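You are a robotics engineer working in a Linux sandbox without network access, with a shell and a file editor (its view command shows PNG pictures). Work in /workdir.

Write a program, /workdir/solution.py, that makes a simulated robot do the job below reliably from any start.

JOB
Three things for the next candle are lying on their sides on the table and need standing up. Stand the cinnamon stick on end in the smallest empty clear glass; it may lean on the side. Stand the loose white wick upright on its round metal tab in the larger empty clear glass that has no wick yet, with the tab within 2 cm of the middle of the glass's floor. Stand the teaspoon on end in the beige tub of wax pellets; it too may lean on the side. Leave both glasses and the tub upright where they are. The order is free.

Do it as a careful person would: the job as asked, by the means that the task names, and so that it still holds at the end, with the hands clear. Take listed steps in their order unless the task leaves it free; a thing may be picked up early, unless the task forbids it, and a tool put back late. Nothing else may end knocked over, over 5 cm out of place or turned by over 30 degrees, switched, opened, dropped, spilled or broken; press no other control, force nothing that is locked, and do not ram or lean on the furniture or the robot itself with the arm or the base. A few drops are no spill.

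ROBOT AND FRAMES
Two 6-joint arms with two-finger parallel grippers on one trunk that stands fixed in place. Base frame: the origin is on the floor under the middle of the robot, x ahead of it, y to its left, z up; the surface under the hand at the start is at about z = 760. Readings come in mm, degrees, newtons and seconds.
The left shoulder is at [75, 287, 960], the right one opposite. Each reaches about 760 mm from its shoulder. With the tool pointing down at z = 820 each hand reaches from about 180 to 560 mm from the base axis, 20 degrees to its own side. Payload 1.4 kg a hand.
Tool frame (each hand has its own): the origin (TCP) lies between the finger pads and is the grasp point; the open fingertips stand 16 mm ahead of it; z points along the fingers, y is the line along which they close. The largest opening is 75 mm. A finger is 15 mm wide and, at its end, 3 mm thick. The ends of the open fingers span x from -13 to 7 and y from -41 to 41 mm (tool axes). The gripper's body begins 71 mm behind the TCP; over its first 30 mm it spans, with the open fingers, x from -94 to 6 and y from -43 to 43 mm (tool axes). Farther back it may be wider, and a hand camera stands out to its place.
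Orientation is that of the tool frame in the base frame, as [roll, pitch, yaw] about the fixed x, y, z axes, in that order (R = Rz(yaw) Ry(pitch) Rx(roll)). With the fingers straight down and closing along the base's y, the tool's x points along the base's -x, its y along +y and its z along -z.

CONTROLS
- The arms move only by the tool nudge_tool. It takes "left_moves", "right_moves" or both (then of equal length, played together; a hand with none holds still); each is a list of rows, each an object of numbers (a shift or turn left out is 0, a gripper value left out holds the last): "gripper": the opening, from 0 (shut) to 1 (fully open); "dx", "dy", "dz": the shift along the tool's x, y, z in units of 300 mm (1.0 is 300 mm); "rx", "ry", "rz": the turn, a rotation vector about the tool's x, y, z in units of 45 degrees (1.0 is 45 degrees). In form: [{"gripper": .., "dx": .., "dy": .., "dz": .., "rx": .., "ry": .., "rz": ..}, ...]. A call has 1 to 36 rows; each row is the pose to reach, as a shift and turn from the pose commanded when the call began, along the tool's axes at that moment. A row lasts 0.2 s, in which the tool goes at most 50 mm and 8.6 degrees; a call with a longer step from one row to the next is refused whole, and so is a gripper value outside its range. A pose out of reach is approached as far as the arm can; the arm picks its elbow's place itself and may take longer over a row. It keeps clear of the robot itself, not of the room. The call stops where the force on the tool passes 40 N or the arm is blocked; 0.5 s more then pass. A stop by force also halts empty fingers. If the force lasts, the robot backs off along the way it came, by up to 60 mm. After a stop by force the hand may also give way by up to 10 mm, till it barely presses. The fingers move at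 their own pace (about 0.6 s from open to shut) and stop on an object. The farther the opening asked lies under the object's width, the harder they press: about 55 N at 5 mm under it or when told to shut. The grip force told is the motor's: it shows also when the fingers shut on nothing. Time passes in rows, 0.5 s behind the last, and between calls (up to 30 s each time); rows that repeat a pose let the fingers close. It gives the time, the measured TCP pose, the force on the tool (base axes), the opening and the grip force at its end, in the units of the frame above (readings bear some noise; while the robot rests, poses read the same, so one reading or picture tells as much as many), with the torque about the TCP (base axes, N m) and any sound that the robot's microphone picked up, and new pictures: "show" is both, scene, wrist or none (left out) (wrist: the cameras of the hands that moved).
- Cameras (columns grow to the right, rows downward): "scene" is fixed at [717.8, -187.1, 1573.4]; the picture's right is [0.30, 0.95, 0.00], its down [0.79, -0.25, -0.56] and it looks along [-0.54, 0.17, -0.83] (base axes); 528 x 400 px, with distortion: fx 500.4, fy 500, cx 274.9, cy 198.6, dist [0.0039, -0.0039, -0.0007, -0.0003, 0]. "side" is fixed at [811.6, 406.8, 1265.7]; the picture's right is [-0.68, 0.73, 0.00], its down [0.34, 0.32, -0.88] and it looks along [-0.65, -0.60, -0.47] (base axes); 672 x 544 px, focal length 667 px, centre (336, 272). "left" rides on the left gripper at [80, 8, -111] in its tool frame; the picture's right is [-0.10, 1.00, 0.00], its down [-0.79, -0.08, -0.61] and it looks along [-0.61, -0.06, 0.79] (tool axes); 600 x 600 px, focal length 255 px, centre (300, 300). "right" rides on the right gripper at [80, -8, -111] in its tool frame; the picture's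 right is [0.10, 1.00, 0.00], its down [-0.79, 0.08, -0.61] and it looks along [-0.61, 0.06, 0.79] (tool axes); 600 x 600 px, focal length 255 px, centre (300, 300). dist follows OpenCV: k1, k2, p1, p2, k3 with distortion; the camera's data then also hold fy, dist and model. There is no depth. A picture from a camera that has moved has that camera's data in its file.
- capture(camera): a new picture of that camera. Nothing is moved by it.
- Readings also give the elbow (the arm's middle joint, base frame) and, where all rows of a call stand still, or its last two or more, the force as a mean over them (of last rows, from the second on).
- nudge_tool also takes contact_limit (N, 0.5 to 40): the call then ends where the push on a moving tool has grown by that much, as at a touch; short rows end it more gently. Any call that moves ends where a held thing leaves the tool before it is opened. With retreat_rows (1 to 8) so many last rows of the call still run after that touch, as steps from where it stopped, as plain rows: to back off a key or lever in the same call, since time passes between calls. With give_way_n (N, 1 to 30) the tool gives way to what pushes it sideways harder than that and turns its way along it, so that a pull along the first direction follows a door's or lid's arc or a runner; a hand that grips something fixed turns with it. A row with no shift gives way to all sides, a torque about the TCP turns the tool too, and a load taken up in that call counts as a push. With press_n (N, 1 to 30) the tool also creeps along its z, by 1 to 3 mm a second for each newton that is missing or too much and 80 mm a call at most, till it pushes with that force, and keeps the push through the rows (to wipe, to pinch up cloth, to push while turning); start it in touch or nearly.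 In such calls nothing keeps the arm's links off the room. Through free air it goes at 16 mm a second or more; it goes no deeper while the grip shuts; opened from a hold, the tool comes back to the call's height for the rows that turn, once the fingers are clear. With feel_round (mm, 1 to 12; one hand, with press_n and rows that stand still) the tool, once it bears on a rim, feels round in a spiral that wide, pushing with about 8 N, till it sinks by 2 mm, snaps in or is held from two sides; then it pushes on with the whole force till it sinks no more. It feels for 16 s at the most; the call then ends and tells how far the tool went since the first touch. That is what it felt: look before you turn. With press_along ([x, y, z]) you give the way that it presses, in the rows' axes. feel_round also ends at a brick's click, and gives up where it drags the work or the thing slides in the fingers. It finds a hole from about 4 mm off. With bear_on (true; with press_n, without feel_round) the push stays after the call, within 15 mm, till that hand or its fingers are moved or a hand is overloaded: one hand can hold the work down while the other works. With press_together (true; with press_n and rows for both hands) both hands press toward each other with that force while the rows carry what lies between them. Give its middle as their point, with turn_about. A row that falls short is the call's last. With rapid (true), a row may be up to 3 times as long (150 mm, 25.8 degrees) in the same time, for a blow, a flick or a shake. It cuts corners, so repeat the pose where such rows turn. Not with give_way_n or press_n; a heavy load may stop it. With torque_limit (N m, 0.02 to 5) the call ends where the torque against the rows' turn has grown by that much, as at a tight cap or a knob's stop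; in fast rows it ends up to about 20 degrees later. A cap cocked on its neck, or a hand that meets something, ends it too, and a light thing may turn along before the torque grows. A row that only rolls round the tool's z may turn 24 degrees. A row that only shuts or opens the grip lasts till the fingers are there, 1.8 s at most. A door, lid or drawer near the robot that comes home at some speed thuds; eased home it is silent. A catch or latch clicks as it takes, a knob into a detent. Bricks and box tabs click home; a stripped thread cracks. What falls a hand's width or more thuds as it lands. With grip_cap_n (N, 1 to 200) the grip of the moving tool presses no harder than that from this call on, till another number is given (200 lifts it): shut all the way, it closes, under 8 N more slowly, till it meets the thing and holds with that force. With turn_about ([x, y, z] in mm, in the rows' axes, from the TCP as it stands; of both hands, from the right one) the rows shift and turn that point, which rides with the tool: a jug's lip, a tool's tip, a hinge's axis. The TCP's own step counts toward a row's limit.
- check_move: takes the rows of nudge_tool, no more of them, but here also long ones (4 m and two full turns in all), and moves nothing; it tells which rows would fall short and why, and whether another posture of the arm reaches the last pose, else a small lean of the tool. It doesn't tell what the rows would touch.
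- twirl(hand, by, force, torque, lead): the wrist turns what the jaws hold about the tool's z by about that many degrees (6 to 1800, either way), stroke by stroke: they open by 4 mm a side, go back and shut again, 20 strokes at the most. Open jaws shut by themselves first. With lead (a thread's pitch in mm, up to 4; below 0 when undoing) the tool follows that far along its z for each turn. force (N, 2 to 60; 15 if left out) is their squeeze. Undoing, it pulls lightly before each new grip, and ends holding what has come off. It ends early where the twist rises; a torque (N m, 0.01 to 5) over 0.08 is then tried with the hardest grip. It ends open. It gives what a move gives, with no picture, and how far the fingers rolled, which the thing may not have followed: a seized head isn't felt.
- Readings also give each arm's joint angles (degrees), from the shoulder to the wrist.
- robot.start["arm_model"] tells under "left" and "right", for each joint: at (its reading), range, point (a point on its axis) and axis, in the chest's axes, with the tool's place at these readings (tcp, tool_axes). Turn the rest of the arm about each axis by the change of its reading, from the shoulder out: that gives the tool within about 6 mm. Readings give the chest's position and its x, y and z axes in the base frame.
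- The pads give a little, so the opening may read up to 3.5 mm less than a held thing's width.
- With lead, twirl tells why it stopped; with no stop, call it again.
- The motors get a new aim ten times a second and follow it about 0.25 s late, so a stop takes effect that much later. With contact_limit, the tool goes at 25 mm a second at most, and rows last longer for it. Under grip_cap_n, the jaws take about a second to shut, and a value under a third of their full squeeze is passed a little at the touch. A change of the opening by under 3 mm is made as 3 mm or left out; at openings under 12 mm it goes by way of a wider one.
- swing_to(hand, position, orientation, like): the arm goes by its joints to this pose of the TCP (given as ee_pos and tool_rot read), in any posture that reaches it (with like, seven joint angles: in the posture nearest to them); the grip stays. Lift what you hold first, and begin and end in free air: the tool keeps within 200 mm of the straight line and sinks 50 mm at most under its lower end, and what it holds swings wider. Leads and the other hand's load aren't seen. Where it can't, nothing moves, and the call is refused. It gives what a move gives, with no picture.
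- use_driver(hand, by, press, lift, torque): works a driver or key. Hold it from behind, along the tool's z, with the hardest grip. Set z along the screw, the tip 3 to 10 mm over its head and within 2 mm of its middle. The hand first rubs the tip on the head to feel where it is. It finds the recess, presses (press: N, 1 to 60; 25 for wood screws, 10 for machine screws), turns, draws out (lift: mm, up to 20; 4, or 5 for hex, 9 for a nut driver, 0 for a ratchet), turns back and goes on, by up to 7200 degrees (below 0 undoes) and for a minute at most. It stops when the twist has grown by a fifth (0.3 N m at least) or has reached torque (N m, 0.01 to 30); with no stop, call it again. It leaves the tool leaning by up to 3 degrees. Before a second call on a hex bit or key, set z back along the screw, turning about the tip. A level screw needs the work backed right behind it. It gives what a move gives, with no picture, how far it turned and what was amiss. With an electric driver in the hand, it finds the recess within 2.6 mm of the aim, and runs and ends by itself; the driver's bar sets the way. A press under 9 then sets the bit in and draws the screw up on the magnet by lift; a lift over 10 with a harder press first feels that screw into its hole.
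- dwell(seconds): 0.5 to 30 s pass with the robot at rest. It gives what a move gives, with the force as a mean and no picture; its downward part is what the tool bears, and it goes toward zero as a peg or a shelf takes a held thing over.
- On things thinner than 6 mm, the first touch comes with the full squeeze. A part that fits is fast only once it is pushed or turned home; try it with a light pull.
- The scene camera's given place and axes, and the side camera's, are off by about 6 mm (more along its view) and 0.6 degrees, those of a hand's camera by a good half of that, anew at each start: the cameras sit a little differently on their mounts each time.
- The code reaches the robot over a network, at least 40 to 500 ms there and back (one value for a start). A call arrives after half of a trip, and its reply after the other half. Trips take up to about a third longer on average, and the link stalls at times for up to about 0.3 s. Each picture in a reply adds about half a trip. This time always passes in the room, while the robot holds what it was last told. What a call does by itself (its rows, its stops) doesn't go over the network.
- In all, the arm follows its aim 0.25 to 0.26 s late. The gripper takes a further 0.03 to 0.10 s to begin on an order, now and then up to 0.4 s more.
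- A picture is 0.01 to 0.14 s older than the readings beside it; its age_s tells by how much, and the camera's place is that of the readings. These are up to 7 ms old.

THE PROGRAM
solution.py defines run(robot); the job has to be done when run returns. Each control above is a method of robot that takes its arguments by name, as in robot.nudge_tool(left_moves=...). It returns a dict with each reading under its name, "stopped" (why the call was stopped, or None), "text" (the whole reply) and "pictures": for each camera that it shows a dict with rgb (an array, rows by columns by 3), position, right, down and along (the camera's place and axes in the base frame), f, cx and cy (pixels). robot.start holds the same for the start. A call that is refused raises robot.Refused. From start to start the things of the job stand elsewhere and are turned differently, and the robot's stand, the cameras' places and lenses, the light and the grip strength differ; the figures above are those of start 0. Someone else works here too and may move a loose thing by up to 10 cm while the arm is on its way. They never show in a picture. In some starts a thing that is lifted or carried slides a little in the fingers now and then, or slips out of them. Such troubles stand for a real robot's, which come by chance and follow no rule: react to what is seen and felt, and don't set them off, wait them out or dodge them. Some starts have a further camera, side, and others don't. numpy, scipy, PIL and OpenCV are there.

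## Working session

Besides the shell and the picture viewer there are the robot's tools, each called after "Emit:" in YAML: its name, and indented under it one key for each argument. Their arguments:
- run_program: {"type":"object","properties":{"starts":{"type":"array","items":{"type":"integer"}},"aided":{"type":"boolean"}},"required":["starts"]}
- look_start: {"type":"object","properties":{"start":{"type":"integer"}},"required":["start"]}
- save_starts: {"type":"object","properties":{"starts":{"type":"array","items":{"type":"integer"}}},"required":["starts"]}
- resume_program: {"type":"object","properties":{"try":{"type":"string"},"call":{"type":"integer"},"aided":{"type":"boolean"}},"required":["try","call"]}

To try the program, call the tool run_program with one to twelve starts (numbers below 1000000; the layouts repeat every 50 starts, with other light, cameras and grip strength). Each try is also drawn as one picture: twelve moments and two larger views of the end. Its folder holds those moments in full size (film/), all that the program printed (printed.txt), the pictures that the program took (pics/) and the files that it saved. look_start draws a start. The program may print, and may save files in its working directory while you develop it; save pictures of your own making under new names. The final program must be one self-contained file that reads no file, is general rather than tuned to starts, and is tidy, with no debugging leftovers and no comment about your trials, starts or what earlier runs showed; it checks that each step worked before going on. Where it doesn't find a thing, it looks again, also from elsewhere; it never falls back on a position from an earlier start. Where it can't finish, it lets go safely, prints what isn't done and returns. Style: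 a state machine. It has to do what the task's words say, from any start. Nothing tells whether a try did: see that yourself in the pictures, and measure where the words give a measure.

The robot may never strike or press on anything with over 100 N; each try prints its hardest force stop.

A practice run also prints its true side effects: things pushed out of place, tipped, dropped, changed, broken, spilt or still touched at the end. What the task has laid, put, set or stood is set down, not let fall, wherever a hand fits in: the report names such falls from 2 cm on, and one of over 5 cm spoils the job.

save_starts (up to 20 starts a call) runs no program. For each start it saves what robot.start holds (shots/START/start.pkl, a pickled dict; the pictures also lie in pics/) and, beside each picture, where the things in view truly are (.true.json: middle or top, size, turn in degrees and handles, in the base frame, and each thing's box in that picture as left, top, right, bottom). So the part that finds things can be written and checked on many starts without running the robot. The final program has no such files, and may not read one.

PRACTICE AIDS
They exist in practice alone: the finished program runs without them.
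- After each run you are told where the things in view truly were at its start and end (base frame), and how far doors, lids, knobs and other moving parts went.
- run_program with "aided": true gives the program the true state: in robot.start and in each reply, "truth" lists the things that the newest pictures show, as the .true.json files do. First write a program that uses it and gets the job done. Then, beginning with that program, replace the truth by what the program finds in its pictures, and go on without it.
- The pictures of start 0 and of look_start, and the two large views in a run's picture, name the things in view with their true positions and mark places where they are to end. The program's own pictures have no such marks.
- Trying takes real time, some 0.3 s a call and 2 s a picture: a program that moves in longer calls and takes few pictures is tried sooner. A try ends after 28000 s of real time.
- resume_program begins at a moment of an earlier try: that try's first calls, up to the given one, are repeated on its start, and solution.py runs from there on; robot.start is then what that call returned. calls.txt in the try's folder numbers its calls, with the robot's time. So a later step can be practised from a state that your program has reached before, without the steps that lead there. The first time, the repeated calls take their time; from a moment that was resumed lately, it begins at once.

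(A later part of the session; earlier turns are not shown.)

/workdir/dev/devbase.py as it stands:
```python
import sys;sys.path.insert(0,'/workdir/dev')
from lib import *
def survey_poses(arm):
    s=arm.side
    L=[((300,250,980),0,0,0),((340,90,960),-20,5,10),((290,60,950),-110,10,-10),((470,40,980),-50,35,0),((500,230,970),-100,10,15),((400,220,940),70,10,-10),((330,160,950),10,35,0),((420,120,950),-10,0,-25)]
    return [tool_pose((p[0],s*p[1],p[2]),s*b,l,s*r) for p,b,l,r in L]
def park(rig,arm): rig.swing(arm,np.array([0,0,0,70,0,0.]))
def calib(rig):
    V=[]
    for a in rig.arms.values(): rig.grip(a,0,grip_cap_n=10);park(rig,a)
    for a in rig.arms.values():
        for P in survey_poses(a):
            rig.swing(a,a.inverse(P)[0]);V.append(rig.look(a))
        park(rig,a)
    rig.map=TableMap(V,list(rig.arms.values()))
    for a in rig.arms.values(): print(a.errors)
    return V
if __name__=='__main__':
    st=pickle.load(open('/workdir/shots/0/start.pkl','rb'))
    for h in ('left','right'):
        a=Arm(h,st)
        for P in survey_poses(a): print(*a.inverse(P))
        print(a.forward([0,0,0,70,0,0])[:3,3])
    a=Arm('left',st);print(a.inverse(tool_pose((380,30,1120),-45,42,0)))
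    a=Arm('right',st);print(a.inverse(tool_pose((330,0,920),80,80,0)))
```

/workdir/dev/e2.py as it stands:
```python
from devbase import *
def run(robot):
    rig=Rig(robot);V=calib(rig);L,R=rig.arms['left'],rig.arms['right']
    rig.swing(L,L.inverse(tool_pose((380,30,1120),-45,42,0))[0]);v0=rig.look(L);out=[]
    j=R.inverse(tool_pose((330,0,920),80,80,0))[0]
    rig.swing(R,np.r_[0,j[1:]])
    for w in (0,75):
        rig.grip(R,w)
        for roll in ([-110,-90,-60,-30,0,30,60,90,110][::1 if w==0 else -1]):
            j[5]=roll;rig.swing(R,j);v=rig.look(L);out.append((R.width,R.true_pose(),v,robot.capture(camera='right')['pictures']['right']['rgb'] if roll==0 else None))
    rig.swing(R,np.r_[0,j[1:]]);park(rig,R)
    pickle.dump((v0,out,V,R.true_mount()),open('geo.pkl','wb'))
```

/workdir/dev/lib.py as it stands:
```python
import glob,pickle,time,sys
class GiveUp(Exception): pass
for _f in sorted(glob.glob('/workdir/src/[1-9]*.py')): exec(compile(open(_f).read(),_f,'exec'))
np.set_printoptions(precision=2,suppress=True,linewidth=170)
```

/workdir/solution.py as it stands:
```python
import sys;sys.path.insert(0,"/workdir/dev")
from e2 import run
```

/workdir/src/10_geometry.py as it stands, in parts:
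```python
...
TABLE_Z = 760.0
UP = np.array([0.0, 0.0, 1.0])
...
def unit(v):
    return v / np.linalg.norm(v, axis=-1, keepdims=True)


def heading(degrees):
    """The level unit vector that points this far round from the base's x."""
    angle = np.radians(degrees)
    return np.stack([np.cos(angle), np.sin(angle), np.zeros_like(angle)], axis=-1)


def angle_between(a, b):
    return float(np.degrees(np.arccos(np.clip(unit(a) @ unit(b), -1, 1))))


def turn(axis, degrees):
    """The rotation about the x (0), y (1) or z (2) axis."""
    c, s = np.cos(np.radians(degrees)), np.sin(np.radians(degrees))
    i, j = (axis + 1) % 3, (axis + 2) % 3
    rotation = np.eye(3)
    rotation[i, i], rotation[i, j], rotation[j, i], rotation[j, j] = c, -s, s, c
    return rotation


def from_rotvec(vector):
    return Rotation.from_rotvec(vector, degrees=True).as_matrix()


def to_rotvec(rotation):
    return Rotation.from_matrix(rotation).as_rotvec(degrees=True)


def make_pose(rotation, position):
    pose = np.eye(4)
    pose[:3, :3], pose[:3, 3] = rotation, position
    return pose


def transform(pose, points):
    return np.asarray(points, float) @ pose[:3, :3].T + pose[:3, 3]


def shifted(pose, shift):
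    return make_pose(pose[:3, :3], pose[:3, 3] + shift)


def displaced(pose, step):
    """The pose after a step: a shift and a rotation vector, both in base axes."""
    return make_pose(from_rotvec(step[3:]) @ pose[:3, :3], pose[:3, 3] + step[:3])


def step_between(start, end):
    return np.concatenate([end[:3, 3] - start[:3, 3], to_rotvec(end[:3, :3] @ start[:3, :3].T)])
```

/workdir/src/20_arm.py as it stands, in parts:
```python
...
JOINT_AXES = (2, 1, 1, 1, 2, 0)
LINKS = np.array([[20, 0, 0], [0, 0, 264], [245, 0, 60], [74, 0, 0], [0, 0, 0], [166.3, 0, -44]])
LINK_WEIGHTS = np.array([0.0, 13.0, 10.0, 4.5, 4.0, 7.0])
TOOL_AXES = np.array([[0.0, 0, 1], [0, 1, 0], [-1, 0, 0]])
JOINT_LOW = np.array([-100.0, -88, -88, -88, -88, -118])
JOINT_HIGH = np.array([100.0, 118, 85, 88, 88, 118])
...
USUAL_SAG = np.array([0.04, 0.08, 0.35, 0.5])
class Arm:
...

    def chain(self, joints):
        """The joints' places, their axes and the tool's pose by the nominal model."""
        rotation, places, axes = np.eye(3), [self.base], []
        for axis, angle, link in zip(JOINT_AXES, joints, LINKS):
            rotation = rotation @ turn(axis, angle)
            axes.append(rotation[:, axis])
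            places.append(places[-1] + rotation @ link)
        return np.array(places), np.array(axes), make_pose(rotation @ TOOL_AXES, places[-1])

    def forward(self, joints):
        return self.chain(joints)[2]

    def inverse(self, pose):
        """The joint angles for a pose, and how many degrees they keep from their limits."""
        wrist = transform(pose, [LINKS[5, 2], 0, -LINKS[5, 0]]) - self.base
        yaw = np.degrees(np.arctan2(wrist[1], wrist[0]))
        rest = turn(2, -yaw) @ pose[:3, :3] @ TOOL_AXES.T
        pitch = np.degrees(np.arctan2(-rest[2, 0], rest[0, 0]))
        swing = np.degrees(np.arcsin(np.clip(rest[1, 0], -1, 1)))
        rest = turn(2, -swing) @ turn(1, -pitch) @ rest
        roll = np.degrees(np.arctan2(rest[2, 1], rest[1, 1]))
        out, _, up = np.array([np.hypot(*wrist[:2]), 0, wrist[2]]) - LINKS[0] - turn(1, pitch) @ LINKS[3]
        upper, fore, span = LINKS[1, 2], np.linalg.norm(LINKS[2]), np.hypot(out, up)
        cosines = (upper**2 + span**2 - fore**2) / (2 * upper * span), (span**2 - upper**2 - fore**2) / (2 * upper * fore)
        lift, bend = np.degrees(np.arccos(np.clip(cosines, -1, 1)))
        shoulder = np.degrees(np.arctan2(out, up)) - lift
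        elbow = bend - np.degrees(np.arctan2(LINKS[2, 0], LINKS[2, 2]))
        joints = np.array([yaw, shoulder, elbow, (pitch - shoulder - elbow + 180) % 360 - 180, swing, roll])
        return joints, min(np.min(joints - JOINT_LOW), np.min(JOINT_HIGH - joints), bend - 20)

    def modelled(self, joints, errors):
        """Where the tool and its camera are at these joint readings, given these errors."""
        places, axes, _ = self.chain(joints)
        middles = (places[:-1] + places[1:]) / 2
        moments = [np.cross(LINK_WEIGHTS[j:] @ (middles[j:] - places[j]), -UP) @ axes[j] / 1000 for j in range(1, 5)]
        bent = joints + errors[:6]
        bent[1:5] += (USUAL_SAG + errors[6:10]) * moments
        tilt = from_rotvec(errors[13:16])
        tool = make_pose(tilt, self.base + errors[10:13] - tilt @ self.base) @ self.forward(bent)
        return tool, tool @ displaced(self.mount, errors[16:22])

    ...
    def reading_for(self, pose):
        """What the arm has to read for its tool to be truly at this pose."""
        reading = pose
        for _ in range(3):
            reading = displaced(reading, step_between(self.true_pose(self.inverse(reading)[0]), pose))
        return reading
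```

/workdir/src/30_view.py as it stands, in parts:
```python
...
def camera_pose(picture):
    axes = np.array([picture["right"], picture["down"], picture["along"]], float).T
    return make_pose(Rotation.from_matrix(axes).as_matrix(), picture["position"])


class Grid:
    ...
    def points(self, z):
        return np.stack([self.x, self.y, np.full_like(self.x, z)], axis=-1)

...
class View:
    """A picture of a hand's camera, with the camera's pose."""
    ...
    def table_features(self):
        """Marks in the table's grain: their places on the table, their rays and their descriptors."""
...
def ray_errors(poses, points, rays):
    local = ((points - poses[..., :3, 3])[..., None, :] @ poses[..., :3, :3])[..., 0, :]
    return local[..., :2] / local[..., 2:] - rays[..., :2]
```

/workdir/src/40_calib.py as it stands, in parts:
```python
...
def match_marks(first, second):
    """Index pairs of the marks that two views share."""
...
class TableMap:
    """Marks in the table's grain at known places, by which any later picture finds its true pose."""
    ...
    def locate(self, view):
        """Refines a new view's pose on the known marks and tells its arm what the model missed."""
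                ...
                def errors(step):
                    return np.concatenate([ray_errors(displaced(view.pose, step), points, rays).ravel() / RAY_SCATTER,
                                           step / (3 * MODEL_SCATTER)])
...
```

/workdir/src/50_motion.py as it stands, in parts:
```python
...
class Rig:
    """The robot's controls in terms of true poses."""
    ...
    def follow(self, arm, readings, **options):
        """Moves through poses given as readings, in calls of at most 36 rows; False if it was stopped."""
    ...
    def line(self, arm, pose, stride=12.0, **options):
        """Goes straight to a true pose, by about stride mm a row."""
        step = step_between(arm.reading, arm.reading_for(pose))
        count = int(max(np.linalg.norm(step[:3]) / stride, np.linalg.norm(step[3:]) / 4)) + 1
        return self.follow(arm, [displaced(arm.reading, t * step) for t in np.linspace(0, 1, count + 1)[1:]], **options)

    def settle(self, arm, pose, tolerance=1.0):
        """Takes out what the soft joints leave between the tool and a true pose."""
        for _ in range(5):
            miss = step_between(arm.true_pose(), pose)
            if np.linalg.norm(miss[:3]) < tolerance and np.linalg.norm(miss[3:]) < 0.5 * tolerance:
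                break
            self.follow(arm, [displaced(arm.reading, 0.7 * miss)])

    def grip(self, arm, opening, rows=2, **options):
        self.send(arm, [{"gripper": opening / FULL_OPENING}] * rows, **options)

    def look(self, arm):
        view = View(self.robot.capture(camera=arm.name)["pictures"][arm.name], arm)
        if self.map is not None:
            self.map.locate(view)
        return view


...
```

View /tmp/m.png

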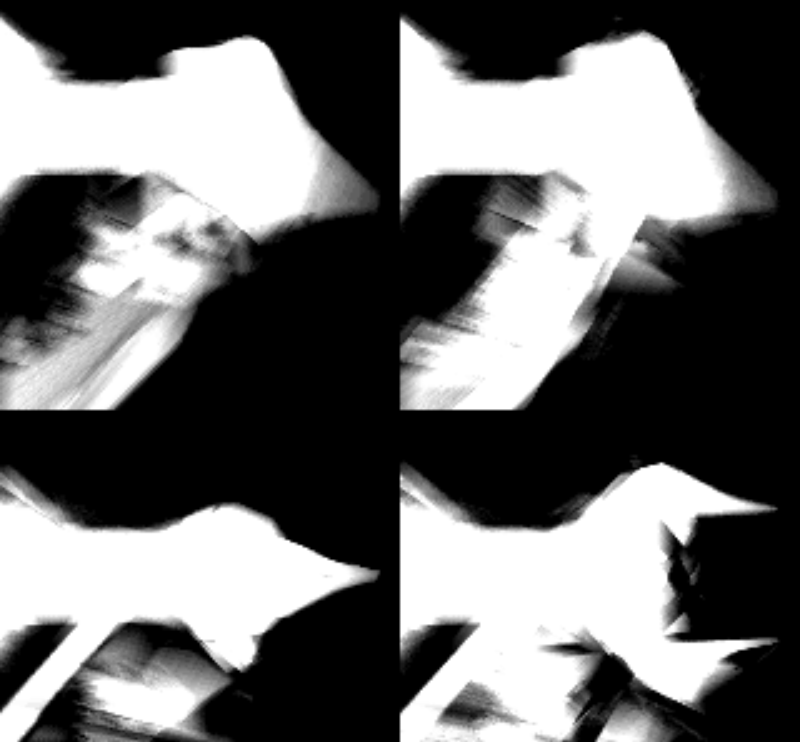

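```bash
cd /workdir
cd dev; cat > truth.py <<'E'
from lib import *
import json
def things(s):
    th={}
    for ss in (s%50,s%50+50):
        for f in glob.glob(f'/workdir/shots/{ss}/pics/*.true.json'):
            for t in json.load(open(f))['things']:
                if 'centre' in t: th.setdefault(t['name'],t)
    w=np.array(th['tabbed wick']['centre'])
    th.setdefault('amber candle jar',{'centre':list(w+[249,183,52])})
    return th
E
cat > feas.py <<'E'
from truth import *
def hand(w,side):
    P=[]
    for z,xb,t in ((16,-5,3),(8,-13,4),(0,-21,6),(-15,-36,11),(-30,-52,18),(-43,-72,25),(-56,-92,30),(-70,-94,32)):
        for x in np.linspace(xb,6,2+int(-xb/25)):
            for y in (-1,1): P.append((x,y*(w/2+t),z,0));P.append((x,y*w/2,z,0))
    for z in (-85,-105):
        for x in (-94,-60,-25,0):
            for y in (-47,0,47): P.append((x,y,z,0))
    P+=[(-44,0,-130,32),(-44,0,-166,50),(89,8*side,-122,21),(20,0,-118,10),(50,0,-118,10)]
    return np.array(P,float)
def clear(arm,T,H,cyl):
    j,m=arm.inverse(T)
    if m<3: return m,-99
    pl=arm.chain(j)[0]
    P=np.vstack([transform(T,H[:,:3]),pl[3],(pl[3]*3+pl[2])/4]);r=np.r_[H[:,3],50,35]
    d=np.hypot(np.maximum(np.linalg.norm(P[:,None,:2]-cyl[:,:2],axis=2)-cyl[:,2],0),np.maximum(P[:,2:]-cyl[:,3],0)).min(1)-r
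    beam=np.hypot(np.maximum(P[:,0]-175,0),np.maximum(P[:,2]-897,0))-r
    tab=np.where(np.r_[H[:,2],-200,-200]<-45,P[:,2]-760-r,99)
    return m,min(d.min(),beam.min(),tab.min(),(P[:,1]-r+390).min())
def frame(d,n,lam,sg,pin):
    # d: down end, n: approach (perp. to d); sg=+1 x-down
    z=np.cos(np.radians(lam))*n+np.sin(np.radians(lam))*d;x=sg*(np.cos(np.radians(lam))*d-np.sin(np.radians(lam))*n)
    R=np.array([x,np.cross(z,x),z]).T;return make_pose(R,pin-R@[0,0,14])
if __name__=='__main__':
  st=pickle.load(open('/workdir/shots/0/start.pkl','rb'));arms=[Arm(h,st) for h in ('left','right')]
  for s in range(50):
    th=things(s)
    if 'spare jar' not in th: continue
    cyl=np.array([[*th[n]['centre'][:2],r,z] for n,r,z in (('spare jar',39,842),('votive glass',27,822),('wax pellet tub',57,848),('amber candle jar',85,873))])
    txt=f'{s:2d}'
    for n,tg,L,e,fl in (('tabbed wick','spare jar',120,12,767),('cinnamon stick','votive glass',84,10,767),('teaspoon','wax pellet tub',140,20,764)):
        c=np.array(th[n]['centre']);d0=heading(th[n]['yaw']);txt+=' | '
        for arm in arms:
            H=hand(30,arm.side)
            for sg in (1,-1):
                good=[]
                for lam in (0,5,10,15,20,25,30,35,40,45):
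                    g=False
                    for d in ([d0,-d0] if 'cinn' in n else [d0]):
                        pin=c-d*(L/2-e);pin[2]=763
                        T=frame(d,-UP,lam,sg,pin);g|=clear(arm,T,H,cyl)[1]>10 and clear(arm,shifted(T,[0,0,60]),H,cyl)[1]>10
                    if not g: continue
                    for az in range(-180,180,10):
                        T=frame(-UP,heading(az),lam,sg,np.r_[th[tg]['centre'][:2],fl+L-e])
                        if clear(arm,T,H,cyl)[1]>9 and arm.inverse(shifted(T,[0,0,100]))[1]>3: good.append(lam);break
                txt+=(f"{arm.name[0]}{'+' if sg>0 else '-'}{good[0]}-{good[-1]}" if good else '').ljust(8)
    print(txt)
E
python3 feas.py
```

```text
 0 |                 r+5-25           | l+15-15 l-35-45 r+15-15 r-35-45  |                                 
 1 |                 r+5-5            | l+15-30 l-35-40         r-35-40  |                                 
 2 | l+25-30                          | l+15-30 l-45-45                  |                                 
 3 |                 r+5-15           |                 r+20-30 r-35-45  | l+0-0                           
 4 |                 r+5-15           | l+15-25 l-35-35         r-35-45  |                                 
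 5 | l+25-30                          | l+15-30 l-35-45         r-35-45  | l+0-30                          
 6 |                 r+5-10           |                                  |                                 
 7 |                 r+10-25          | l+15-30 l-35-45 r+15-30          | l+0-30  l-25-45                 
 8 |                 r+5-25           |                                  |                                 
 9 |                 r+5-10           | l+15-15 l-35-45         r-35-45  |                                 
10 |                 r+5-10           | l+15-30 l-35-45         r-35-45  | l+0-30                          
11 |                 r+5-10           | l+15-30 l-35-45         r-35-45  | l+5-30                          
12 |         l-35-45 r+5-25           |                 r+15-15 r-35-40  |         l-25-40                 
13 |                 r+5-10           | l+15-30 l-35-45         r-35-45  | l+0-30  l-25-45                 
14 |                 r+5-10           | l+15-30                 r-35-45  | l+0-30                          
15 | l+15-30                          | l+15-30 l-35-45         r-35-40  | l+0-30  l-25-45                 
16 |                 r+5-10           | l+15-30 l-35-45         r-35-45  | l+0-30                          
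18 |                 r+5-10           |         l-35-45 r+15-30 r-35-45  |         l-25-30                 
19 | l+25-30                          | l+15-30 l-35-45         r-35-45  | l+0-15                          
20 | l+15-25                          | l+15-30 l-35-45         r-35-45  | l+0-30  l-25-40                 
21 |                 r+5-15           | l+15-30                 r-35-45  | l+0-30  l-25-40                 
22 |         l-20-45 r+5-10           |                                  |                                 
23 |                 r+5-10           |                 r+15-30 r-35-40  |                                 
24 | l+15-20                          |         l-40-40                  | l+0-30                          
25 | l+15-30                          | l+15-15 l-35-45 r+15-30          | l+0-30  l-25-45                 
27 | l+15-30                          | l+15-30 l-35-45                  | l+0-30  l-25-40                 
28 |                 r+5-15           | l+15-15 l-35-45 r+15-15 r-35-45  |                                 
29 |                 r+5-10           | l+15-30 l-35-45         r-35-45  | l+0-20          r+0-25          
30 |         l-30-45 r+5-15           |         l-35-35                  | l+5-20  l-25-40         r-30-30 
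31 | l+15-30                          |         l-35-45                  |                                 
32 |                                  |                 r+15-30          | l+0-15                          
33 | l+25-30                          | l+15-20 l-35-45         r-35-40  |                                 
34 |                 r+5-10           |                 r+15-15 r-40-45  |                                 
35 |                 r+5-5            | l+15-30 l-35-45         r-35-40  |         l-25-35                 
36 |                 r+5-15           |                                  |                                 
37 | l+25-30                          |                                  | l+0-30  l-25-35                 
38 |                 r+5-10           | l+15-15         r+15-30 r-35-45  | l+0-30                          
39 | l+25-30                          | l+15-15 l-35-45 r+15-15 r-35-45  | l+0-30  l-25-45                 
40 |                 r+5-10           | l+30-30 l-35-45 r+15-20 r-35-45  | l+0-10  l-25-45                 
42 |                 r+5-20           |                 r+15-15 r-35-45  | l+20-30 l-25-45                 
43 |                 r+5-10           |                                  |                                 
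44 |                 r+5-5            | l+15-30                 r-35-45  | l+0-10          r+0-30          
45 |                 r+5-10           |         l-35-45 r+15-30 r-35-45  |                                 
46 |                 r+5-15           |                                  |                                 
47 |                                  | l+15-30 l-35-45         r-35-40  |                                 
48 |                 r+5-15           |         l-35-35 r+15-30 r-35-45  | l+0-30                  r-25-45 
49 | l+25-30                          | l+15-30 l-35-45         r-35-45  | l+10-25 l-25-45                 
```

```bash
cd /workdir; python3 - <<'E'
s=open('src/10_geometry.py').read()
a=s.index('def turn(')
s=s[:a]+'''def turn(axis, degrees):
    """The rotation about the x (0), y (1) or z (2) axis."""
    c, s = np.cos(np.radians(degrees)), np.sin(np.radians(degrees))
    i, j = (axis + 1) % 3, (axis + 2) % 3
    rotation = np.zeros(np.shape(degrees) + (3, 3))
    rotation[..., axis, axis] = 1
    rotation[..., i, i], rotation[..., i, j], rotation[..., j, i], rotation[..., j, j] = c, -s, s, c
    return rotation


def from_rotvec(vector):
    return Rotation.from_rotvec(vector, degrees=True).as_matrix()


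def to_rotvec(rotation):
    return Rotation.from_matrix(rotation).as_rotvec(degrees=True)


def make_pose(rotation, position):
    pose = np.zeros(np.broadcast_shapes(np.shape(rotation)[:-2], np.shape(position)[:-1]) + (4, 4))
    pose[..., :3, :3], pose[..., :3, 3], pose[..., 3, 3] = rotation, position, 1
    return pose


def transform(pose, points):
    """Points given in a pose's frame, in the outer frame; for many poses, a set of points for each."""
    origin = pose[..., None, :3, 3] if np.ndim(points) > 1 else pose[..., :3, 3]
    return np.asarray(points, float) @ np.swapaxes(pose[..., :3, :3], -1, -2) + origin


def shifted(pose, shift):
    return make_pose(pose[..., :3, :3], pose[..., :3, 3] + shift)


def displaced(pose, step):
    """The pose after a step: a shift and a rotation vector, both in base axes."""
    return make_pose(from_rotvec(step[..., 3:]) @ pose[..., :3, :3], pose[..., :3, 3] + step[..., :3])


def step_between(start, end):
    rotation = end[..., :3, :3] @ np.swapaxes(start[..., :3, :3], -1, -2)
    return np.concatenate([end[..., :3, 3] - start[..., :3, 3], to_rotvec(rotation)], axis=-1)

'''
open('src/10_geometry.py','w').write(s)
s=open('src/20_arm.py').read()
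a=s.index('    def chain(')
s=s[:a]+'''    def chain(self, joints):
        """The places of the joints and the tool, the joints' axes and the tool's pose, by the nominal model."""
        joints = np.asarray(joints, float)
        rotation, places, axes = np.eye(3), [self.base + 0 * joints[..., :3]], []
        for k, axis in enumerate(JOINT_AXES):
            rotation = rotation @ turn(axis, joints[..., k])
            axes.append(rotation[..., axis])
            places.append(places[-1] + rotation @ LINKS[k])
        return np.stack(places, axis=-2), np.stack(axes, axis=-2), make_pose(rotation @ TOOL_AXES, places[-1])

    def forward(self, joints):
        return self.chain(joints)[2]

    def inverse(self, pose):
        """The joint angles for a pose, and how many degrees they keep from their limits."""
        x, y, z = np.moveaxis(transform(pose, [LINKS[5, 2], 0, -LINKS[5, 0]]) - self.base, -1, 0)
        yaw = np.degrees(np.arctan2(y, x))
        rest = turn(2, -yaw) @ pose[..., :3, :3] @ TOOL_AXES.T
        pitch = np.degrees(np.arctan2(-rest[..., 2, 0], rest[..., 0, 0]))
        swing = np.degrees(np.arcsin(np.clip(rest[..., 1, 0], -1, 1)))
        rest = turn(2, -swing) @ turn(1, -pitch) @ rest
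        roll = np.degrees(np.arctan2(rest[..., 2, 1], rest[..., 1, 1]))
        out = np.hypot(x, y) - LINKS[0, 0] - LINKS[3, 0] * np.cos(np.radians(pitch))
        up = z + LINKS[3, 0] * np.sin(np.radians(pitch))
        upper, fore, span = LINKS[1, 2], np.linalg.norm(LINKS[2]), np.hypot(out, up)
        lift = np.degrees(np.arccos(np.clip((upper**2 + span**2 - fore**2) / (2 * upper * span), -1, 1)))
        bend = np.degrees(np.arccos(np.clip((span**2 - upper**2 - fore**2) / (2 * upper * fore), -1, 1)))
        shoulder = np.degrees(np.arctan2(out, up)) - lift
        elbow = bend - np.degrees(np.arctan2(LINKS[2, 0], LINKS[2, 2]))
        joints = np.stack([yaw, shoulder, elbow, (pitch - shoulder - elbow + 180) % 360 - 180, swing, roll], axis=-1)
        return joints, np.minimum(joints - JOINT_LOW, JOINT_HIGH - joints).min(axis=-1)

    def modelled(self, joints, errors):
        """Where the tool and its camera are at these joint readings, given these errors."""
        places, axes, _ = self.chain(joints)
        middles = (places[..., :-1, :] + places[..., 1:, :]) / 2
        bent = joints + errors[:6]
        for j, softness in zip(range(1, 5), USUAL_SAG + errors[6:10]):
            lever = LINK_WEIGHTS[j:] @ (middles[..., j:, :] - places[..., j:j + 1, :]) / 1000
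            bent[..., j] += softness * (np.cross(lever, -UP) * axes[..., j, :]).sum(axis=-1)
        tilt = from_rotvec(errors[13:16])
        tool = make_pose(tilt, self.base + errors[10:13] - tilt @ self.base) @ self.forward(bent)
        return tool, tool @ displaced(self.mount, errors[16:22])

    def true_pose(self, joints=None):
        """Where the tool truly is: the calibrated model, corrected by the newest picture."""
        return displaced(self.modelled(self.joints if joints is None else joints, self.errors)[0], self.correction)

    def true_mount(self):
        return displaced(self.mount, self.errors[16:22])

    def solve(self, pose):
        """The joint readings at which the tool is truly at this pose, and their margin from the limits."""
        reading = pose
        for _ in range(3):
            joints = self.inverse(reading)[0]
            reading = displaced(self.forward(joints), step_between(self.true_pose(joints), pose))
        return self.inverse(reading)

'''
s=s.replace("JOINT_LOW = np.array([-100.0, -88, -88, -88, -88, -118])","JOINT_LOW = np.array([-100.0, -88, -62, -88, -88, -118])")
open('src/20_arm.py','w').write(s)
s=open('src/50_motion.py').read()
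s=s.replace("arm.reading_for(pose))","arm.forward(arm.solve(pose)[0]))")
open('src/50_motion.py','w').write(s)
E
cat > src/60_room.py <<'E'

# ---------------------------------------------------------------- keeping clear

# Cuts through a finger: the tool's z, the x of its back edge and its thickness; its front edge is at x = 6.
FINGER_CUTS = ((16, -5, 3), (8, -13, 4), (0, -21, 6), (-15, -36, 11), (-30, -52, 18), (-43, -72, 25), (-56, -92, 30),
               (-70, -94, 32))
STAND_FRONT, STAND_TOP, STAND_END = 175.0, 897.0, 390.0
JOINT_MARGIN = 4.0


def hand_balls(opening, side):
    """Balls (x, y, z, radius) in the tool frame that outline the fingers, the gripper and its camera."""
    balls = [(x, sign * y, z, 0) for z, back, thickness in FINGER_CUTS for x in np.linspace(back, 6, 2 - back // 25)
             for y in (opening / 2, opening / 2 + thickness) for sign in (-1, 1)]
    balls += [(x, y, z, 0) for x in (-94, -60, -25, 0) for y in (-47, 0, 47) for z in (-85, -105)]
    balls += [(-44, 0, -130, 32), (-44, 0, -166, 50), (20, 0, -118, 10), (50, 0, -118, 10), (89, 8 * side, -122, 21)]
    return np.array(balls, float)


def arm_balls(arm, joints, opening, load=None):
    """The middles and radii of balls that cover an arm and its load, and which of them may touch the table."""
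    balls = hand_balls(opening, arm.side)
    if load is not None:
        balls = np.vstack([balls, load.balls()])
    places = arm.chain(joints + arm.errors[:6])[0]
    forearm = np.array([[0, 1], [0.2, 0.8], [0.4, 0.6], [0.6, 0.4], [0.8, 0.2], [1, 0]]) @ places[..., 2:4, :]
    middles = np.concatenate([transform(arm.true_pose(joints), balls[:, :3]), forearm], axis=-2)
    return middles, np.append(balls[:, 3], [50, 38, 38, 38, 38, 50]), np.append(balls[:, 2] > -45, [False] * 6)


class Room:
    """What stands on the table, as upright cylinders (x, y, radius, top) under the things' names."""

    def __init__(self, rig):
        self.rig = rig
        self.cylinders = {}

    def gaps(self, points, skip=()):
        """The distance from each point to the nearest thing on the table."""
        x, y, radius, top = np.vstack([c for name, c in self.cylinders.items() if name not in skip] + [(0, 0, 0, 0)]).T
        aside = np.hypot(points[..., :1] - x, points[..., 1:2] - y) - radius
        return np.hypot(np.maximum(aside, 0), np.maximum(points[..., 2:] - top, 0)).min(axis=-1)

    def clearance(self, arm, joints, opening, load=None, skip=(), at_table=False):
        """How far the arm keeps from the things, the table, the robot's stand and the other arm."""
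        middles, radii, may_touch = arm_balls(arm, joints, opening, load)
        x, y, z = np.moveaxis(middles, -1, 0)
        other = self.rig.other(arm)
        others, other_radii, _ = arm_balls(other, other.joints, other.width)
        gaps = [self.gaps(middles, skip), np.where(may_touch & at_table, np.inf, z - TABLE_Z), STAND_END + y,
                np.hypot(np.maximum(x - STAND_FRONT, 0), np.maximum(z - STAND_TOP, 0)), x - 60]
        coarse = np.maximum(other_radii, 20)[::-1], others[::-1]
        pick = np.r_[0:11, 11:len(others):6]
        gaps.append((np.linalg.norm(middles[..., None, :] - coarse[1][pick], axis=-1) - coarse[0][pick]).min(axis=-1) - 15)
        return (np.min(gaps, axis=0) - radii).min(axis=-1)

    def route(self, arm, goal, opening, load=None, skip=()):
        """Joint postures through which the arm gets to the goal with room to spare, or None."""
        def clearance(joints):
            return self.clearance(arm, joints, opening, load, skip)

        def free(a, b):
            share = np.linspace(0, 1, 3 + int(np.abs(b - a).max() / 3))[:, None]
            need = np.minimum(28, np.minimum(clearance(a) + 100 * share[:, 0], clearance(b) + 100 * (1 - share[:, 0])) - 2)
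            return np.all(clearance(a + share * (b - a)) > need)

        if free(arm.joints, goal):
            return [goal]
        spread = np.linspace(0.1, 1, 150)[:, None] * [40, 50, 50, 60, 50, 60]
        vias = (arm.joints + goal) / 2 + spread * np.random.default_rng(0).normal(size=(150, 6))
        vias = np.clip(vias, JOINT_LOW + 2 * JOINT_MARGIN, JOINT_HIGH - 2 * JOINT_MARGIN)
        vias = vias[clearance(vias) > 40]
        for via in vias:
            if free(arm.joints, via) and free(via, goal):
                return [via, goal]
        return None

E
cat > dev/e3.py <<'E'
from devbase import *
from feas import frame
SPEC={'tabbed wick':('spare jar',120,12,767,3,2),'cinnamon stick':('votive glass',84,10,767,19,5),'teaspoon':('wax pellet tub',140,20,764,9,5)}
class Load:
    def __init__(s,foot,top,r): s.foot,s.top,s.r=foot,top,r
    def balls(s): return np.c_[np.linspace(s.foot,s.top,7),[s.r]*7]
def tr(robot,name,cams=('scene',)):
    for c in cams:
        r=robot.capture(camera=c)
        for t in (r['truth']['things'] if isinstance(r['truth'],dict) else r['truth']):
            if t['name']==name and 'centre' in t: return t
def short(t): return None if t is None else (t['centre'],t['yaw'],t['tilt'],t['foot_top_z'])
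def go(rig,room,arm,T,w,load=None,skip=()):
    rt=room.route(arm,arm.solve(T)[0],w,load,skip);print('route',None if rt is None else len(rt))
    for j in rt: rig.swing(arm,j)
def st(rig,arm,T,tag): print(tag,step_between(T,arm.true_pose()),rig.reply[arm.name+'_wrist_force'],arm.width,rig.reply['stopped'],[l for l in rig.reply['text'].split('\n') if ':' not in l or 'sound' in l or 'reach' in l])
def run(robot):
    from truth import things
    rig=Rig(robot);V=calib(rig);room=Room(rig)
    th={t['name']:t for t in (robot.start['truth']['things'] if isinstance(robot.start['truth'],dict) else robot.start['truth']) if 'centre' in t}
    th.setdefault('amber candle jar',{'centre':np.array(th['tabbed wick']['centre'])+[249,183,52]})
    for n,r,z in (('spare jar',39,842),('votive glass',27,822),('wax pellet tub',57,848),('amber candle jar',85,873)): room.cylinders[n]=np.array([[*th[n]['centre'][:2],r,z]])
    for n,(tg,L,e,fl,w,pz) in SPEC.items():
        t=tr(robot,n) or th[n];c=np.array(t['centre']);d0=heading(t['yaw']);best=None
        for arm in rig.arms.values():
          for lam in (25,20,30,15,10,5):
            for d in ([d0,-d0] if 'cinn' in n else [d0]):
                pin=c-d*(L/2-e);T=frame(d,-UP,lam,1,pin);T[2,3]+=760-transform(T,[-5,0,16])[2]
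                j,m=arm.solve(np.array([T,shifted(T,[0,0,50])]))
                if m.min()<3 or room.clearance(arm,j,w+20,at_table=True).min()<8: continue
                pin[2]=760+pz;dd=d+UP*(0.05 if 'wick' in n else 0);Ti=np.linalg.inv(T)
                load=Load(transform(Ti,pin+unit(dd)*(L-e)),transform(Ti,pin-unit(dd)*e),8);ax=unit(load.foot-load.top)
                for az in range(-180,180,10):
                    R=frame(-UP,heading(az),lam,1,pin)[:3,:3];R=Rotation.align_vectors([-UP],[R@ax])[0].as_matrix()@R
                    P=make_pose(R,np.r_[th[tg]['centre'][:2],fl]-R@load.foot);j,m=arm.solve(np.array([P,shifted(P,[0,0,110])]))
                    sc=min(m.min(),15)+min(room.clearance(arm,j,w+20).min(),20)-abs(j[0,4])/20-abs(lam-22)/2
                    if m.min()>4 and room.clearance(arm,j,w+20).min()>6 and (best is None or sc>best[0]): best=(sc,arm,lam,az,T,P,load)
        if best is None: print(n,'no plan');continue
        sc,arm,lam,az,T,P,load=best;print('==',n,arm.name,lam,az,short(t))
        rig.grip(arm,w+20,grip_cap_n=200);go(rig,room,arm,shifted(T,[0,0,50]),w+20);v=rig.look(arm);print('corr',arm.correction)
        rig.line(arm,shifted(T,[0,0,10]));rig.settle(arm,shifted(T,[0,0,10]));st(rig,arm,T,'above')
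        for k in range(8):
            rig.follow(arm,[shifted(arm.reading,[0,0,-2])]*2);st(rig,arm,T,'down')
        rig.look(arm);st(rig,arm,T,'seen')
        rig.follow(arm,[shifted(arm.reading,[0,0,2])]*2)
        rig.grip(arm,0,rows=5,grip_cap_n=25);st(rig,arm,T,'shut');print(short(tr(robot,n,(arm.name,'scene'))))
        rig.line(arm,shifted(T,[0,0,50]));st(rig,arm,T,'lifted')
        def rel():
            t=tr(robot,n,(arm.name,'scene'));print(short(t),'pred',transform(arm.true_pose(),(load.foot+load.top)/2),'tilt',angle_between(arm.true_pose()[:3,:3]@(load.top-load.foot),UP))
        rel();go(rig,room,arm,shifted(P,[0,0,110]),w,load);rig.look(arm);print('corr',arm.correction);rig.settle(arm,shifted(P,[0,0,110]));st(rig,arm,P,'hover');rel()
        for hh in (60,35,10):
            rig.line(arm,shifted(P,[0,0,hh]),stride=6);st(rig,arm,P,'lower')
        rig.look(arm);print('corr',arm.correction);rig.settle(arm,shifted(P,[0,0,8]));st(rig,arm,P,'low');rel()
        for k in range(4):
            rig.follow(arm,[shifted(arm.reading,[0,0,-2])]*2);st(rig,arm,P,'down')
        rel();rig.grip(arm,w+22,rows=5);print('released',short(tr(robot,n,(arm.name,'scene'))))
        back=shifted(arm.true_pose(),-45*arm.true_pose()[:3,2]);rig.line(arm,back,stride=6);print('back',short(tr(robot,n,(arm.name,'scene'))))
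        room.cylinders[n]=np.array([[*th[tg]['centre'][:2],15,fl+L]])
        for j in room.route(arm,np.array([0,0,0,70,0,0.]),w+22): rig.swing(arm,j)
E
echo 'import sys;sys.path.insert(0,"/workdir/dev")
from e3 import run' > solution.py
```

```text
(no output)
```

Emit:
run_program:
  starts: [7]
  aided: true

```text
start 7: the program crashed; ended at 184 s after 85 calls; force stops 0; side effects: none; picture: runs/006_start7/film.png
truly, at the start (base frame, mm): cinnamon stick middle [241.0, -100.0, 765.0], turned -139.0 degrees; votive glass top [438.0, -84.0, 767.0], turned -149.0 degrees; tabbed wick middle [310.0, -90.0, 765.0], turned -90.0 degrees; middle of the spare jar's floor top [353.0, -233.0, 767.0], turned 154.0 degrees; teaspoon middle [289.0, 157.0, 767.0], turned -109.0 degrees; spare jar middle [353.0, -233.0, 801.0], turned 154.0 degrees; wax pellet tub middle [430.0, 110.0, 804.0], turned -90.0 degrees; votive glass middle [438.0, -84.0, 791.0], turned -149.0 degrees; rosewood chopstick middle [552.0, 116.0, 843.0], turned 77.0 degrees; rose petal middle [479.0, 204.0, 763.0], turned 8.0 degrees; rose petal middle [512.0, 199.0, 763.0], turned 11.0 degrees; amber candle jar middle [559.0, 93.0, 817.0], turned -90.0 degrees; rose bud middle [601.0, 175.0, 765.0], turned -79.0 degrees; rose bud middle [610.0, 162.0, 765.0], turned -78.0 degrees; rose bud middle [606.0, 185.0, 766.0], turned 105.0 degrees; rose bud middle [626.0, 165.0, 767.0], turned -115.0 degrees
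truly, at the end (base frame, mm): cinnamon stick middle [437.0, -70.0, 808.0], turned 130.0 degrees; votive glass top [426.0, -68.0, 767.0], turned -133.0 degrees; tabbed wick middle [310.0, -90.0, 765.0], turned -90.0 degrees; middle of the spare jar's floor top [353.0, -233.0, 767.0], turned 154.0 degrees; teaspoon middle [289.0, 157.0, 767.0], turned -109.0 degrees; votive glass middle [426.0, -68.0, 791.0], turned -133.0 degrees; wax pellet tub middle [430.0, 110.0, 804.0], turned -90.0 degrees; rosewood chopstick middle [552.0, 116.0, 843.0], turned 77.0 degrees; amber candle jar middle [559.0, 93.0, 817.0], turned -90.0 degrees; spare jar middle [353.0, -233.0, 801.0], turned 154.0 degrees; rose petal middle [479.0, 204.0, 763.0], turned 8.0 degrees; rose petal middle [512.0, 199.0, 763.0], turned 11.0 degrees; rose bud middle [610.0, 162.0, 765.0], turned -78.0 degrees; rose bud middle [601.0, 175.0, 765.0], turned -79.0 degrees; rose bud middle [626.0, 165.0, 767.0], turned -115.0 degrees; rose bud middle [606.0, 185.0, 766.0], turned 105.0 degrees
.16] [0.4, 0.1, 1.4] 39.2 None []
down [-0.68 -0.18  4.69 -0.07  0.28  0.29] [0.9, -0.1, 1.5] 39.2 None []
down [-0.57 -0.17  3.5  -0.07  0.28  0.29] [0.5, 0.9, 2.4] 39.2 None []
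down [-0.65 -0.36  1.39 -0.07  0.28  0.29] [0.2, 1.8, 2.2] 39.2 None []
down [-0.55 -0.36  1.29 -0.07  0.28  0.29] [-0.6, 2.2, 3.6] 38.8 None []
down [-0.55 -0.36  1.19 -0.07  0.28  0.29] [-0.9, 2.4, 3.9] 38.8 None []
down [-0.65 -0.45  1.09 -0.07  0.28  0.29] [-1.1, 1.7, 4.8] 38.8 None []
seen [-0.97  0.21  1.31 -0.06  0.3   0.36] [-1.1, 1.7, 4.8] 38.8 None []
shut [-0.68 -0.79  1.49 -0.47  0.47  0.44] [-1.4, 2.7, 4.2] 18.0 None []
([242.0, -103.0, 765.0], -142.0, 0, [760.0, 769.0])
lifted [-3.96  4.52 32.55  1.44  1.42  0.39] [0.3, 1.2, -2.4] 18.0 None []
([239.0, -97.0, 795.0], -142.0, 2, [789.0, 800.0]) pred [236.92 -95.38 797.63] tilt 90.12148929036793
route 2
corr [ 0.72  0.08  0.36 -0.05 -0.14  0.21]
hover [  0.47  -0.09 110.51   0.13  -0.18  -0.08] [4.2, -3.1, -1.1] 17.6 None []
([450.0, -75.0, 907.0], 119.0, 87, [864.0, 949.0]) pred [438.57 -84.02 919.51] tilt 0.22656714036978448
lower [-1.49  0.9  68.49 -0.09 -0.41 -0.18] [0.5, 0.0, 2.2] 17.6 None []
lower [ 9.43 -7.98 64.34 -3.85 -4.55  0.24] [-0.2, 1.2, 5.7] 17.6 None []
lower [ 0.03  2.38  5.97  0.02 -0.29  0.63] [0.4, -0.3, 2.9] 17.6 None []
corr [ 0. -0.  0.  0.  0. -0.]
low [-0.08  0.64  6.03  0.44  0.33  0.03] [-0.4, -0.3, 0.7] 17.6 None []
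([445.0, -68.0, 809.0], 131.0, 73, [767.0, 850.0]) pred [437.71 -83.07 814.92] tilt 0.5491022332789331
down [-0.28  0.55  5.82  0.44  0.32  0.13] [0.6, 0.2, 1.6] 17.6 None []
down [-0.38  0.55  5.72  0.42  0.35  0.14] [-0.3, 0.5, 3.1] 17.6 None []
down [-0.38  0.45  5.52  0.42  0.35  0.14] [-0.1, 0.9, 4.3] 17.6 None []
down [-0.16  0.12  5.31  0.16  0.18  0.05] [0.3, -0.1, 4.3] 17.6 None []
([445.0, -68.0, 808.0], 131.0, 73, [767.0, 850.0]) pred [437.73 -83.76 814.26] tilt 0.24425956146166247
released ([446.0, -74.0, 808.0], 125.0, 66, [767.0, 849.0])
back ([437.0, -70.0, 808.0], 130.0, 67, [767.0, 848.0])
Traceback (most recent call last):
  File "/workdir/dev/e3.py", line 59, in run
    for j in room.route(arm,np.array([0,0,0,70,0,0.]),w+22): rig.swing(arm,j)
             ~~~~~~~~~~^^^^^^^^^^^^^^^^^^^^^^^^^^^^^^^^^^^^
TypeError: 'NoneType' object is not iterable
```

```bash
cd /workdir; head -14 runs/006_start7/printed.txt | cut -c1-160; cat > dev/pm.py <<'E'
import sys,glob,cv2,numpy as np
d=glob.glob(f'/workdir/runs/{int(sys.argv[1]):03d}_*')[0];fs=sorted(f for f in glob.glob(d+'/pics/*.png') if 'side' not in f and ('scene' not in f or 'S' in sys.argv))
a,b=int(sys.argv[2]),int(sys.argv[3]) or None;cols=int(sys.argv[4]);sz=int(sys.argv[5]) if len(sys.argv)>5 else 600
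ims=[]
for f in fs[a:b]:
    im=cv2.imread(f);im=cv2.copyMakeBorder(im,0,600-im.shape[0],0,600-im.shape[1],0)[:450];im=cv2.resize(im,(sz,sz*3//4),interpolation=cv2.INTER_AREA);cv2.putText(im,f.split('/')[-1][:-4],(3,15),0,.5,(0,0,255),1);ims.append(im)
while len(ims)%cols: ims.append(ims[0]*0)
cv2.imwrite('/tmp/m.png',np.vstack([np.hstack(ims[i:i+cols]) for i in range(0,len(ims),cols)]));print(len(fs))
E
python3 dev/pm.py 6 -11 0 4 400
```

```text
[-0.9   0.23 -0.18  0.92 -0.59  1.49 -0.01 -0.02  0.1   0.29 -0.02  0.1   0.11 -0.06 -0.72 -0.   -0.84  0.54  0.78 -0.31  0.02  0.01]
[-0.88  0.09  0.17  3.29 -0.46  1.17  0.01 -0.01  0.26  0.31  0.02 -0.1   0.1   0.4  -0.67 -0.   -0.87  3.43  1.76 -0.57  0.35 -0.05]
tabbed wick no plan
== cinnamon stick left 20 -50 ([241.0, -100.0, 765.0], -139.0, 0, [760.0, 769.0])
route 1
corr [ 1.88  0.67 -1.01  0.12  0.02  0.11]
above [-0.01 -0.11  9.28 -0.21  0.16  0.16] [0.2, -0.1, 0.6] 39.2 None []
down [-0.31 -0.2   8.68 -0.21  0.16  0.16] [0.6, -0.1, 1.2] 39.2 None []
down [-0.4  -0.09  7.08 -0.21  0.16  0.16] [0.4, 0.1, 1.4] 39.2 None []
down [-0.68 -0.18  4.69 -0.07  0.28  0.29] [0.9, -0.1, 1.5] 39.2 None []
down [-0.57 -0.17  3.5  -0.07  0.28  0.29] [0.5, 0.9, 2.4] 39.2 None []
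down [-0.65 -0.36  1.39 -0.07  0.28  0.29] [0.2, 1.8, 2.2] 39.2 None []
down [-0.55 -0.36  1.29 -0.07  0.28  0.29] [-0.6, 2.2, 3.6] 38.8 None []
down [-0.55 -0.36  1.19 -0.07  0.28  0.29] [-0.9, 2.4, 3.9] 38.8 None []
29
```

View /tmp/m.png

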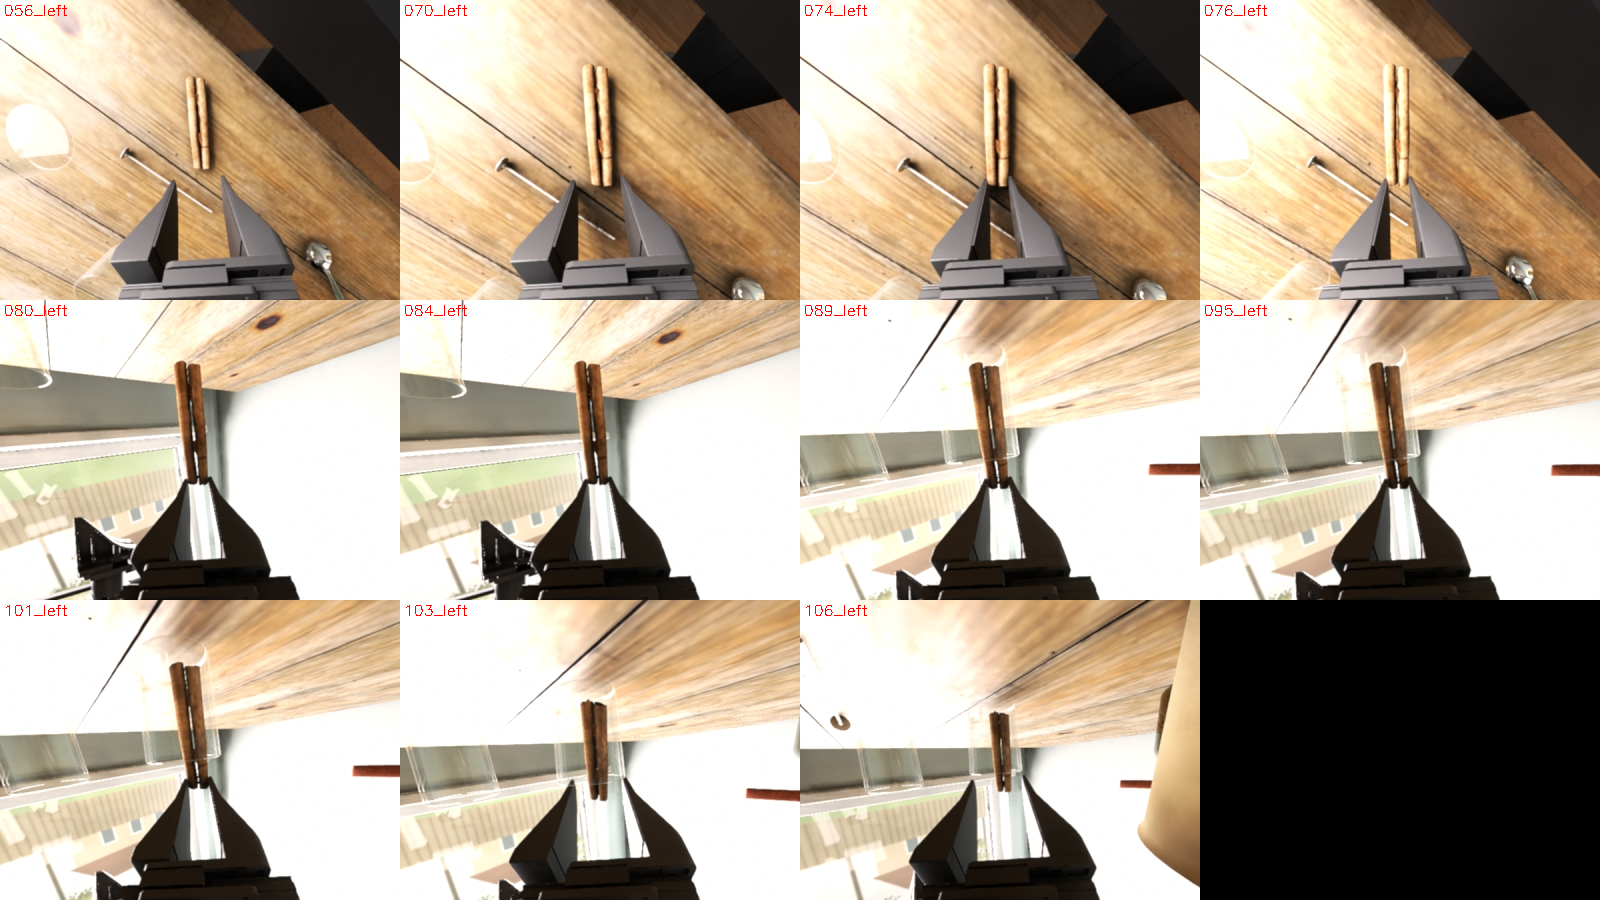

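```bash
cd /workdir/dev; cat > load.py <<'E'
from lib import *
import json
def rundir(n): return glob.glob(f'/workdir/runs/{int(n):03d}_*')[0]
def load_run(n):
    d=rundir(n);s=int(d.split('start')[-1]);start=pickle.load(open(f'/workdir/shots/{s}/start.pkl','rb'))
    arms={h:Arm(h,start) for h in ('left','right')};V=[]
    for f in sorted(glob.glob(d+'/pics/*.png')):
        k,h=f.split('/')[-1][:-4].split('_')
        if h in arms and int(k)>0:
            p=json.load(open(f[:-3]+'json'));p['rgb']=cv2.imread(f)[:,:,::-1];a=arms[h]
            a.joints=a.inverse(camera_pose(p)@np.linalg.inv(a.mount))[0];v=View(p,a);v.k=int(k);V.append(v)
    return arms,V
E
cat > t2.py <<'E'
from load import *
arms,V=load_run(6);M=TableMap(V[:16],list(arms.values()))
ims=[]
for v in V[16:]:
    T,v.pose=v.arm.modelled(v.joints,v.arm.errors);P0=v.pose
    f=v.table_features();a,b=match_marks(f,(M.points[:,:2],None,M.looks))
    txt=''
    if len(a):
        fit=least_squares(lambda s:ray_errors(displaced(P0,s),M.points[b],f[1][a]).ravel()/.003,np.zeros(6),loss='soft_l1');txt=fit.x
    M.locate(v)
    print(v.k,v.joints.round(),len(f[0]),len(a),txt,'loc',step_between(P0,v.pose),getattr(v,'agreeing',0))
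E
python3 t2.py
```

```text
56 [-47.  42.  -1.  49. -19. -90.] 1516 305 [ 1.5   0.68 -1.41  0.1  -0.09  0.13] loc [ 1.53  0.68 -1.38  0.09 -0.08  0.13] 740
70 [-47.  47.   2.  40. -21. -91.] 1475 169 [ 1.64  0.84 -1.6   0.15 -0.05  0.17] loc [ 1.6   0.83 -1.58  0.16 -0.05  0.16] 429
74 [-47.  47.   2.  40. -21. -91.] 1474 193 [ 1.84  1.   -1.57  0.12 -0.03  0.25] loc [ 1.82  0.97 -1.53  0.12 -0.02  0.24] 454
76 [-47.  44.  -0.  48. -20. -91.] 1505 272 [ 1.47  0.44 -2.19  0.1  -0.02  0.21] loc [ 1.45  0.43 -2.2   0.1  -0.02  0.21] 664
80 [-42.  19.  26. -28.  -6.   1.] 422 42 [-0.01  1.13  0.2  -0.03 -0.08  0.16] loc [ 0.74  0.91 -0.15 -0.04 -0.07  0.13] 98
84 [-43.  18.  27. -26.  -6.   1.] 517 60 [-0.12  0.55 -0.93 -0.09 -0.2   0.2 ] loc [ 0.64  0.76 -0.9  -0.07 -0.17  0.11] 114
89 [-43.  34.  34. -49.  -5.   0.] 441 0  loc [ 0.63  2.08 -0.21 -0.03 -0.34  0.09] 19
95 [-43.  34.  33. -48.  -5.   0.] 558 15 [-0.    1.76 -0.3   0.06 -0.24  0.39] loc [ 1.31  1.5  -1.19 -0.03 -0.33  0.28] 30
101 [-43.  34.  33. -48.  -6.   0.] 527 0  loc [ 1.13  1.42 -0.38 -0.02 -0.41  0.26] 21
103 [-43.  35.  33. -47.  -6.  -0.] 459 0  loc [ 1.02  1.97 -1.13 -0.1  -0.2  -0.03] 29
106 [-42.  27.  44. -48.  -8.   0.] 614 19 [-1.29  0.26 -1.52  0.08 -0.11 -0.29] loc [-1.93  0.5  -1.27 -0.02 -0.03 -0.11] 42
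```

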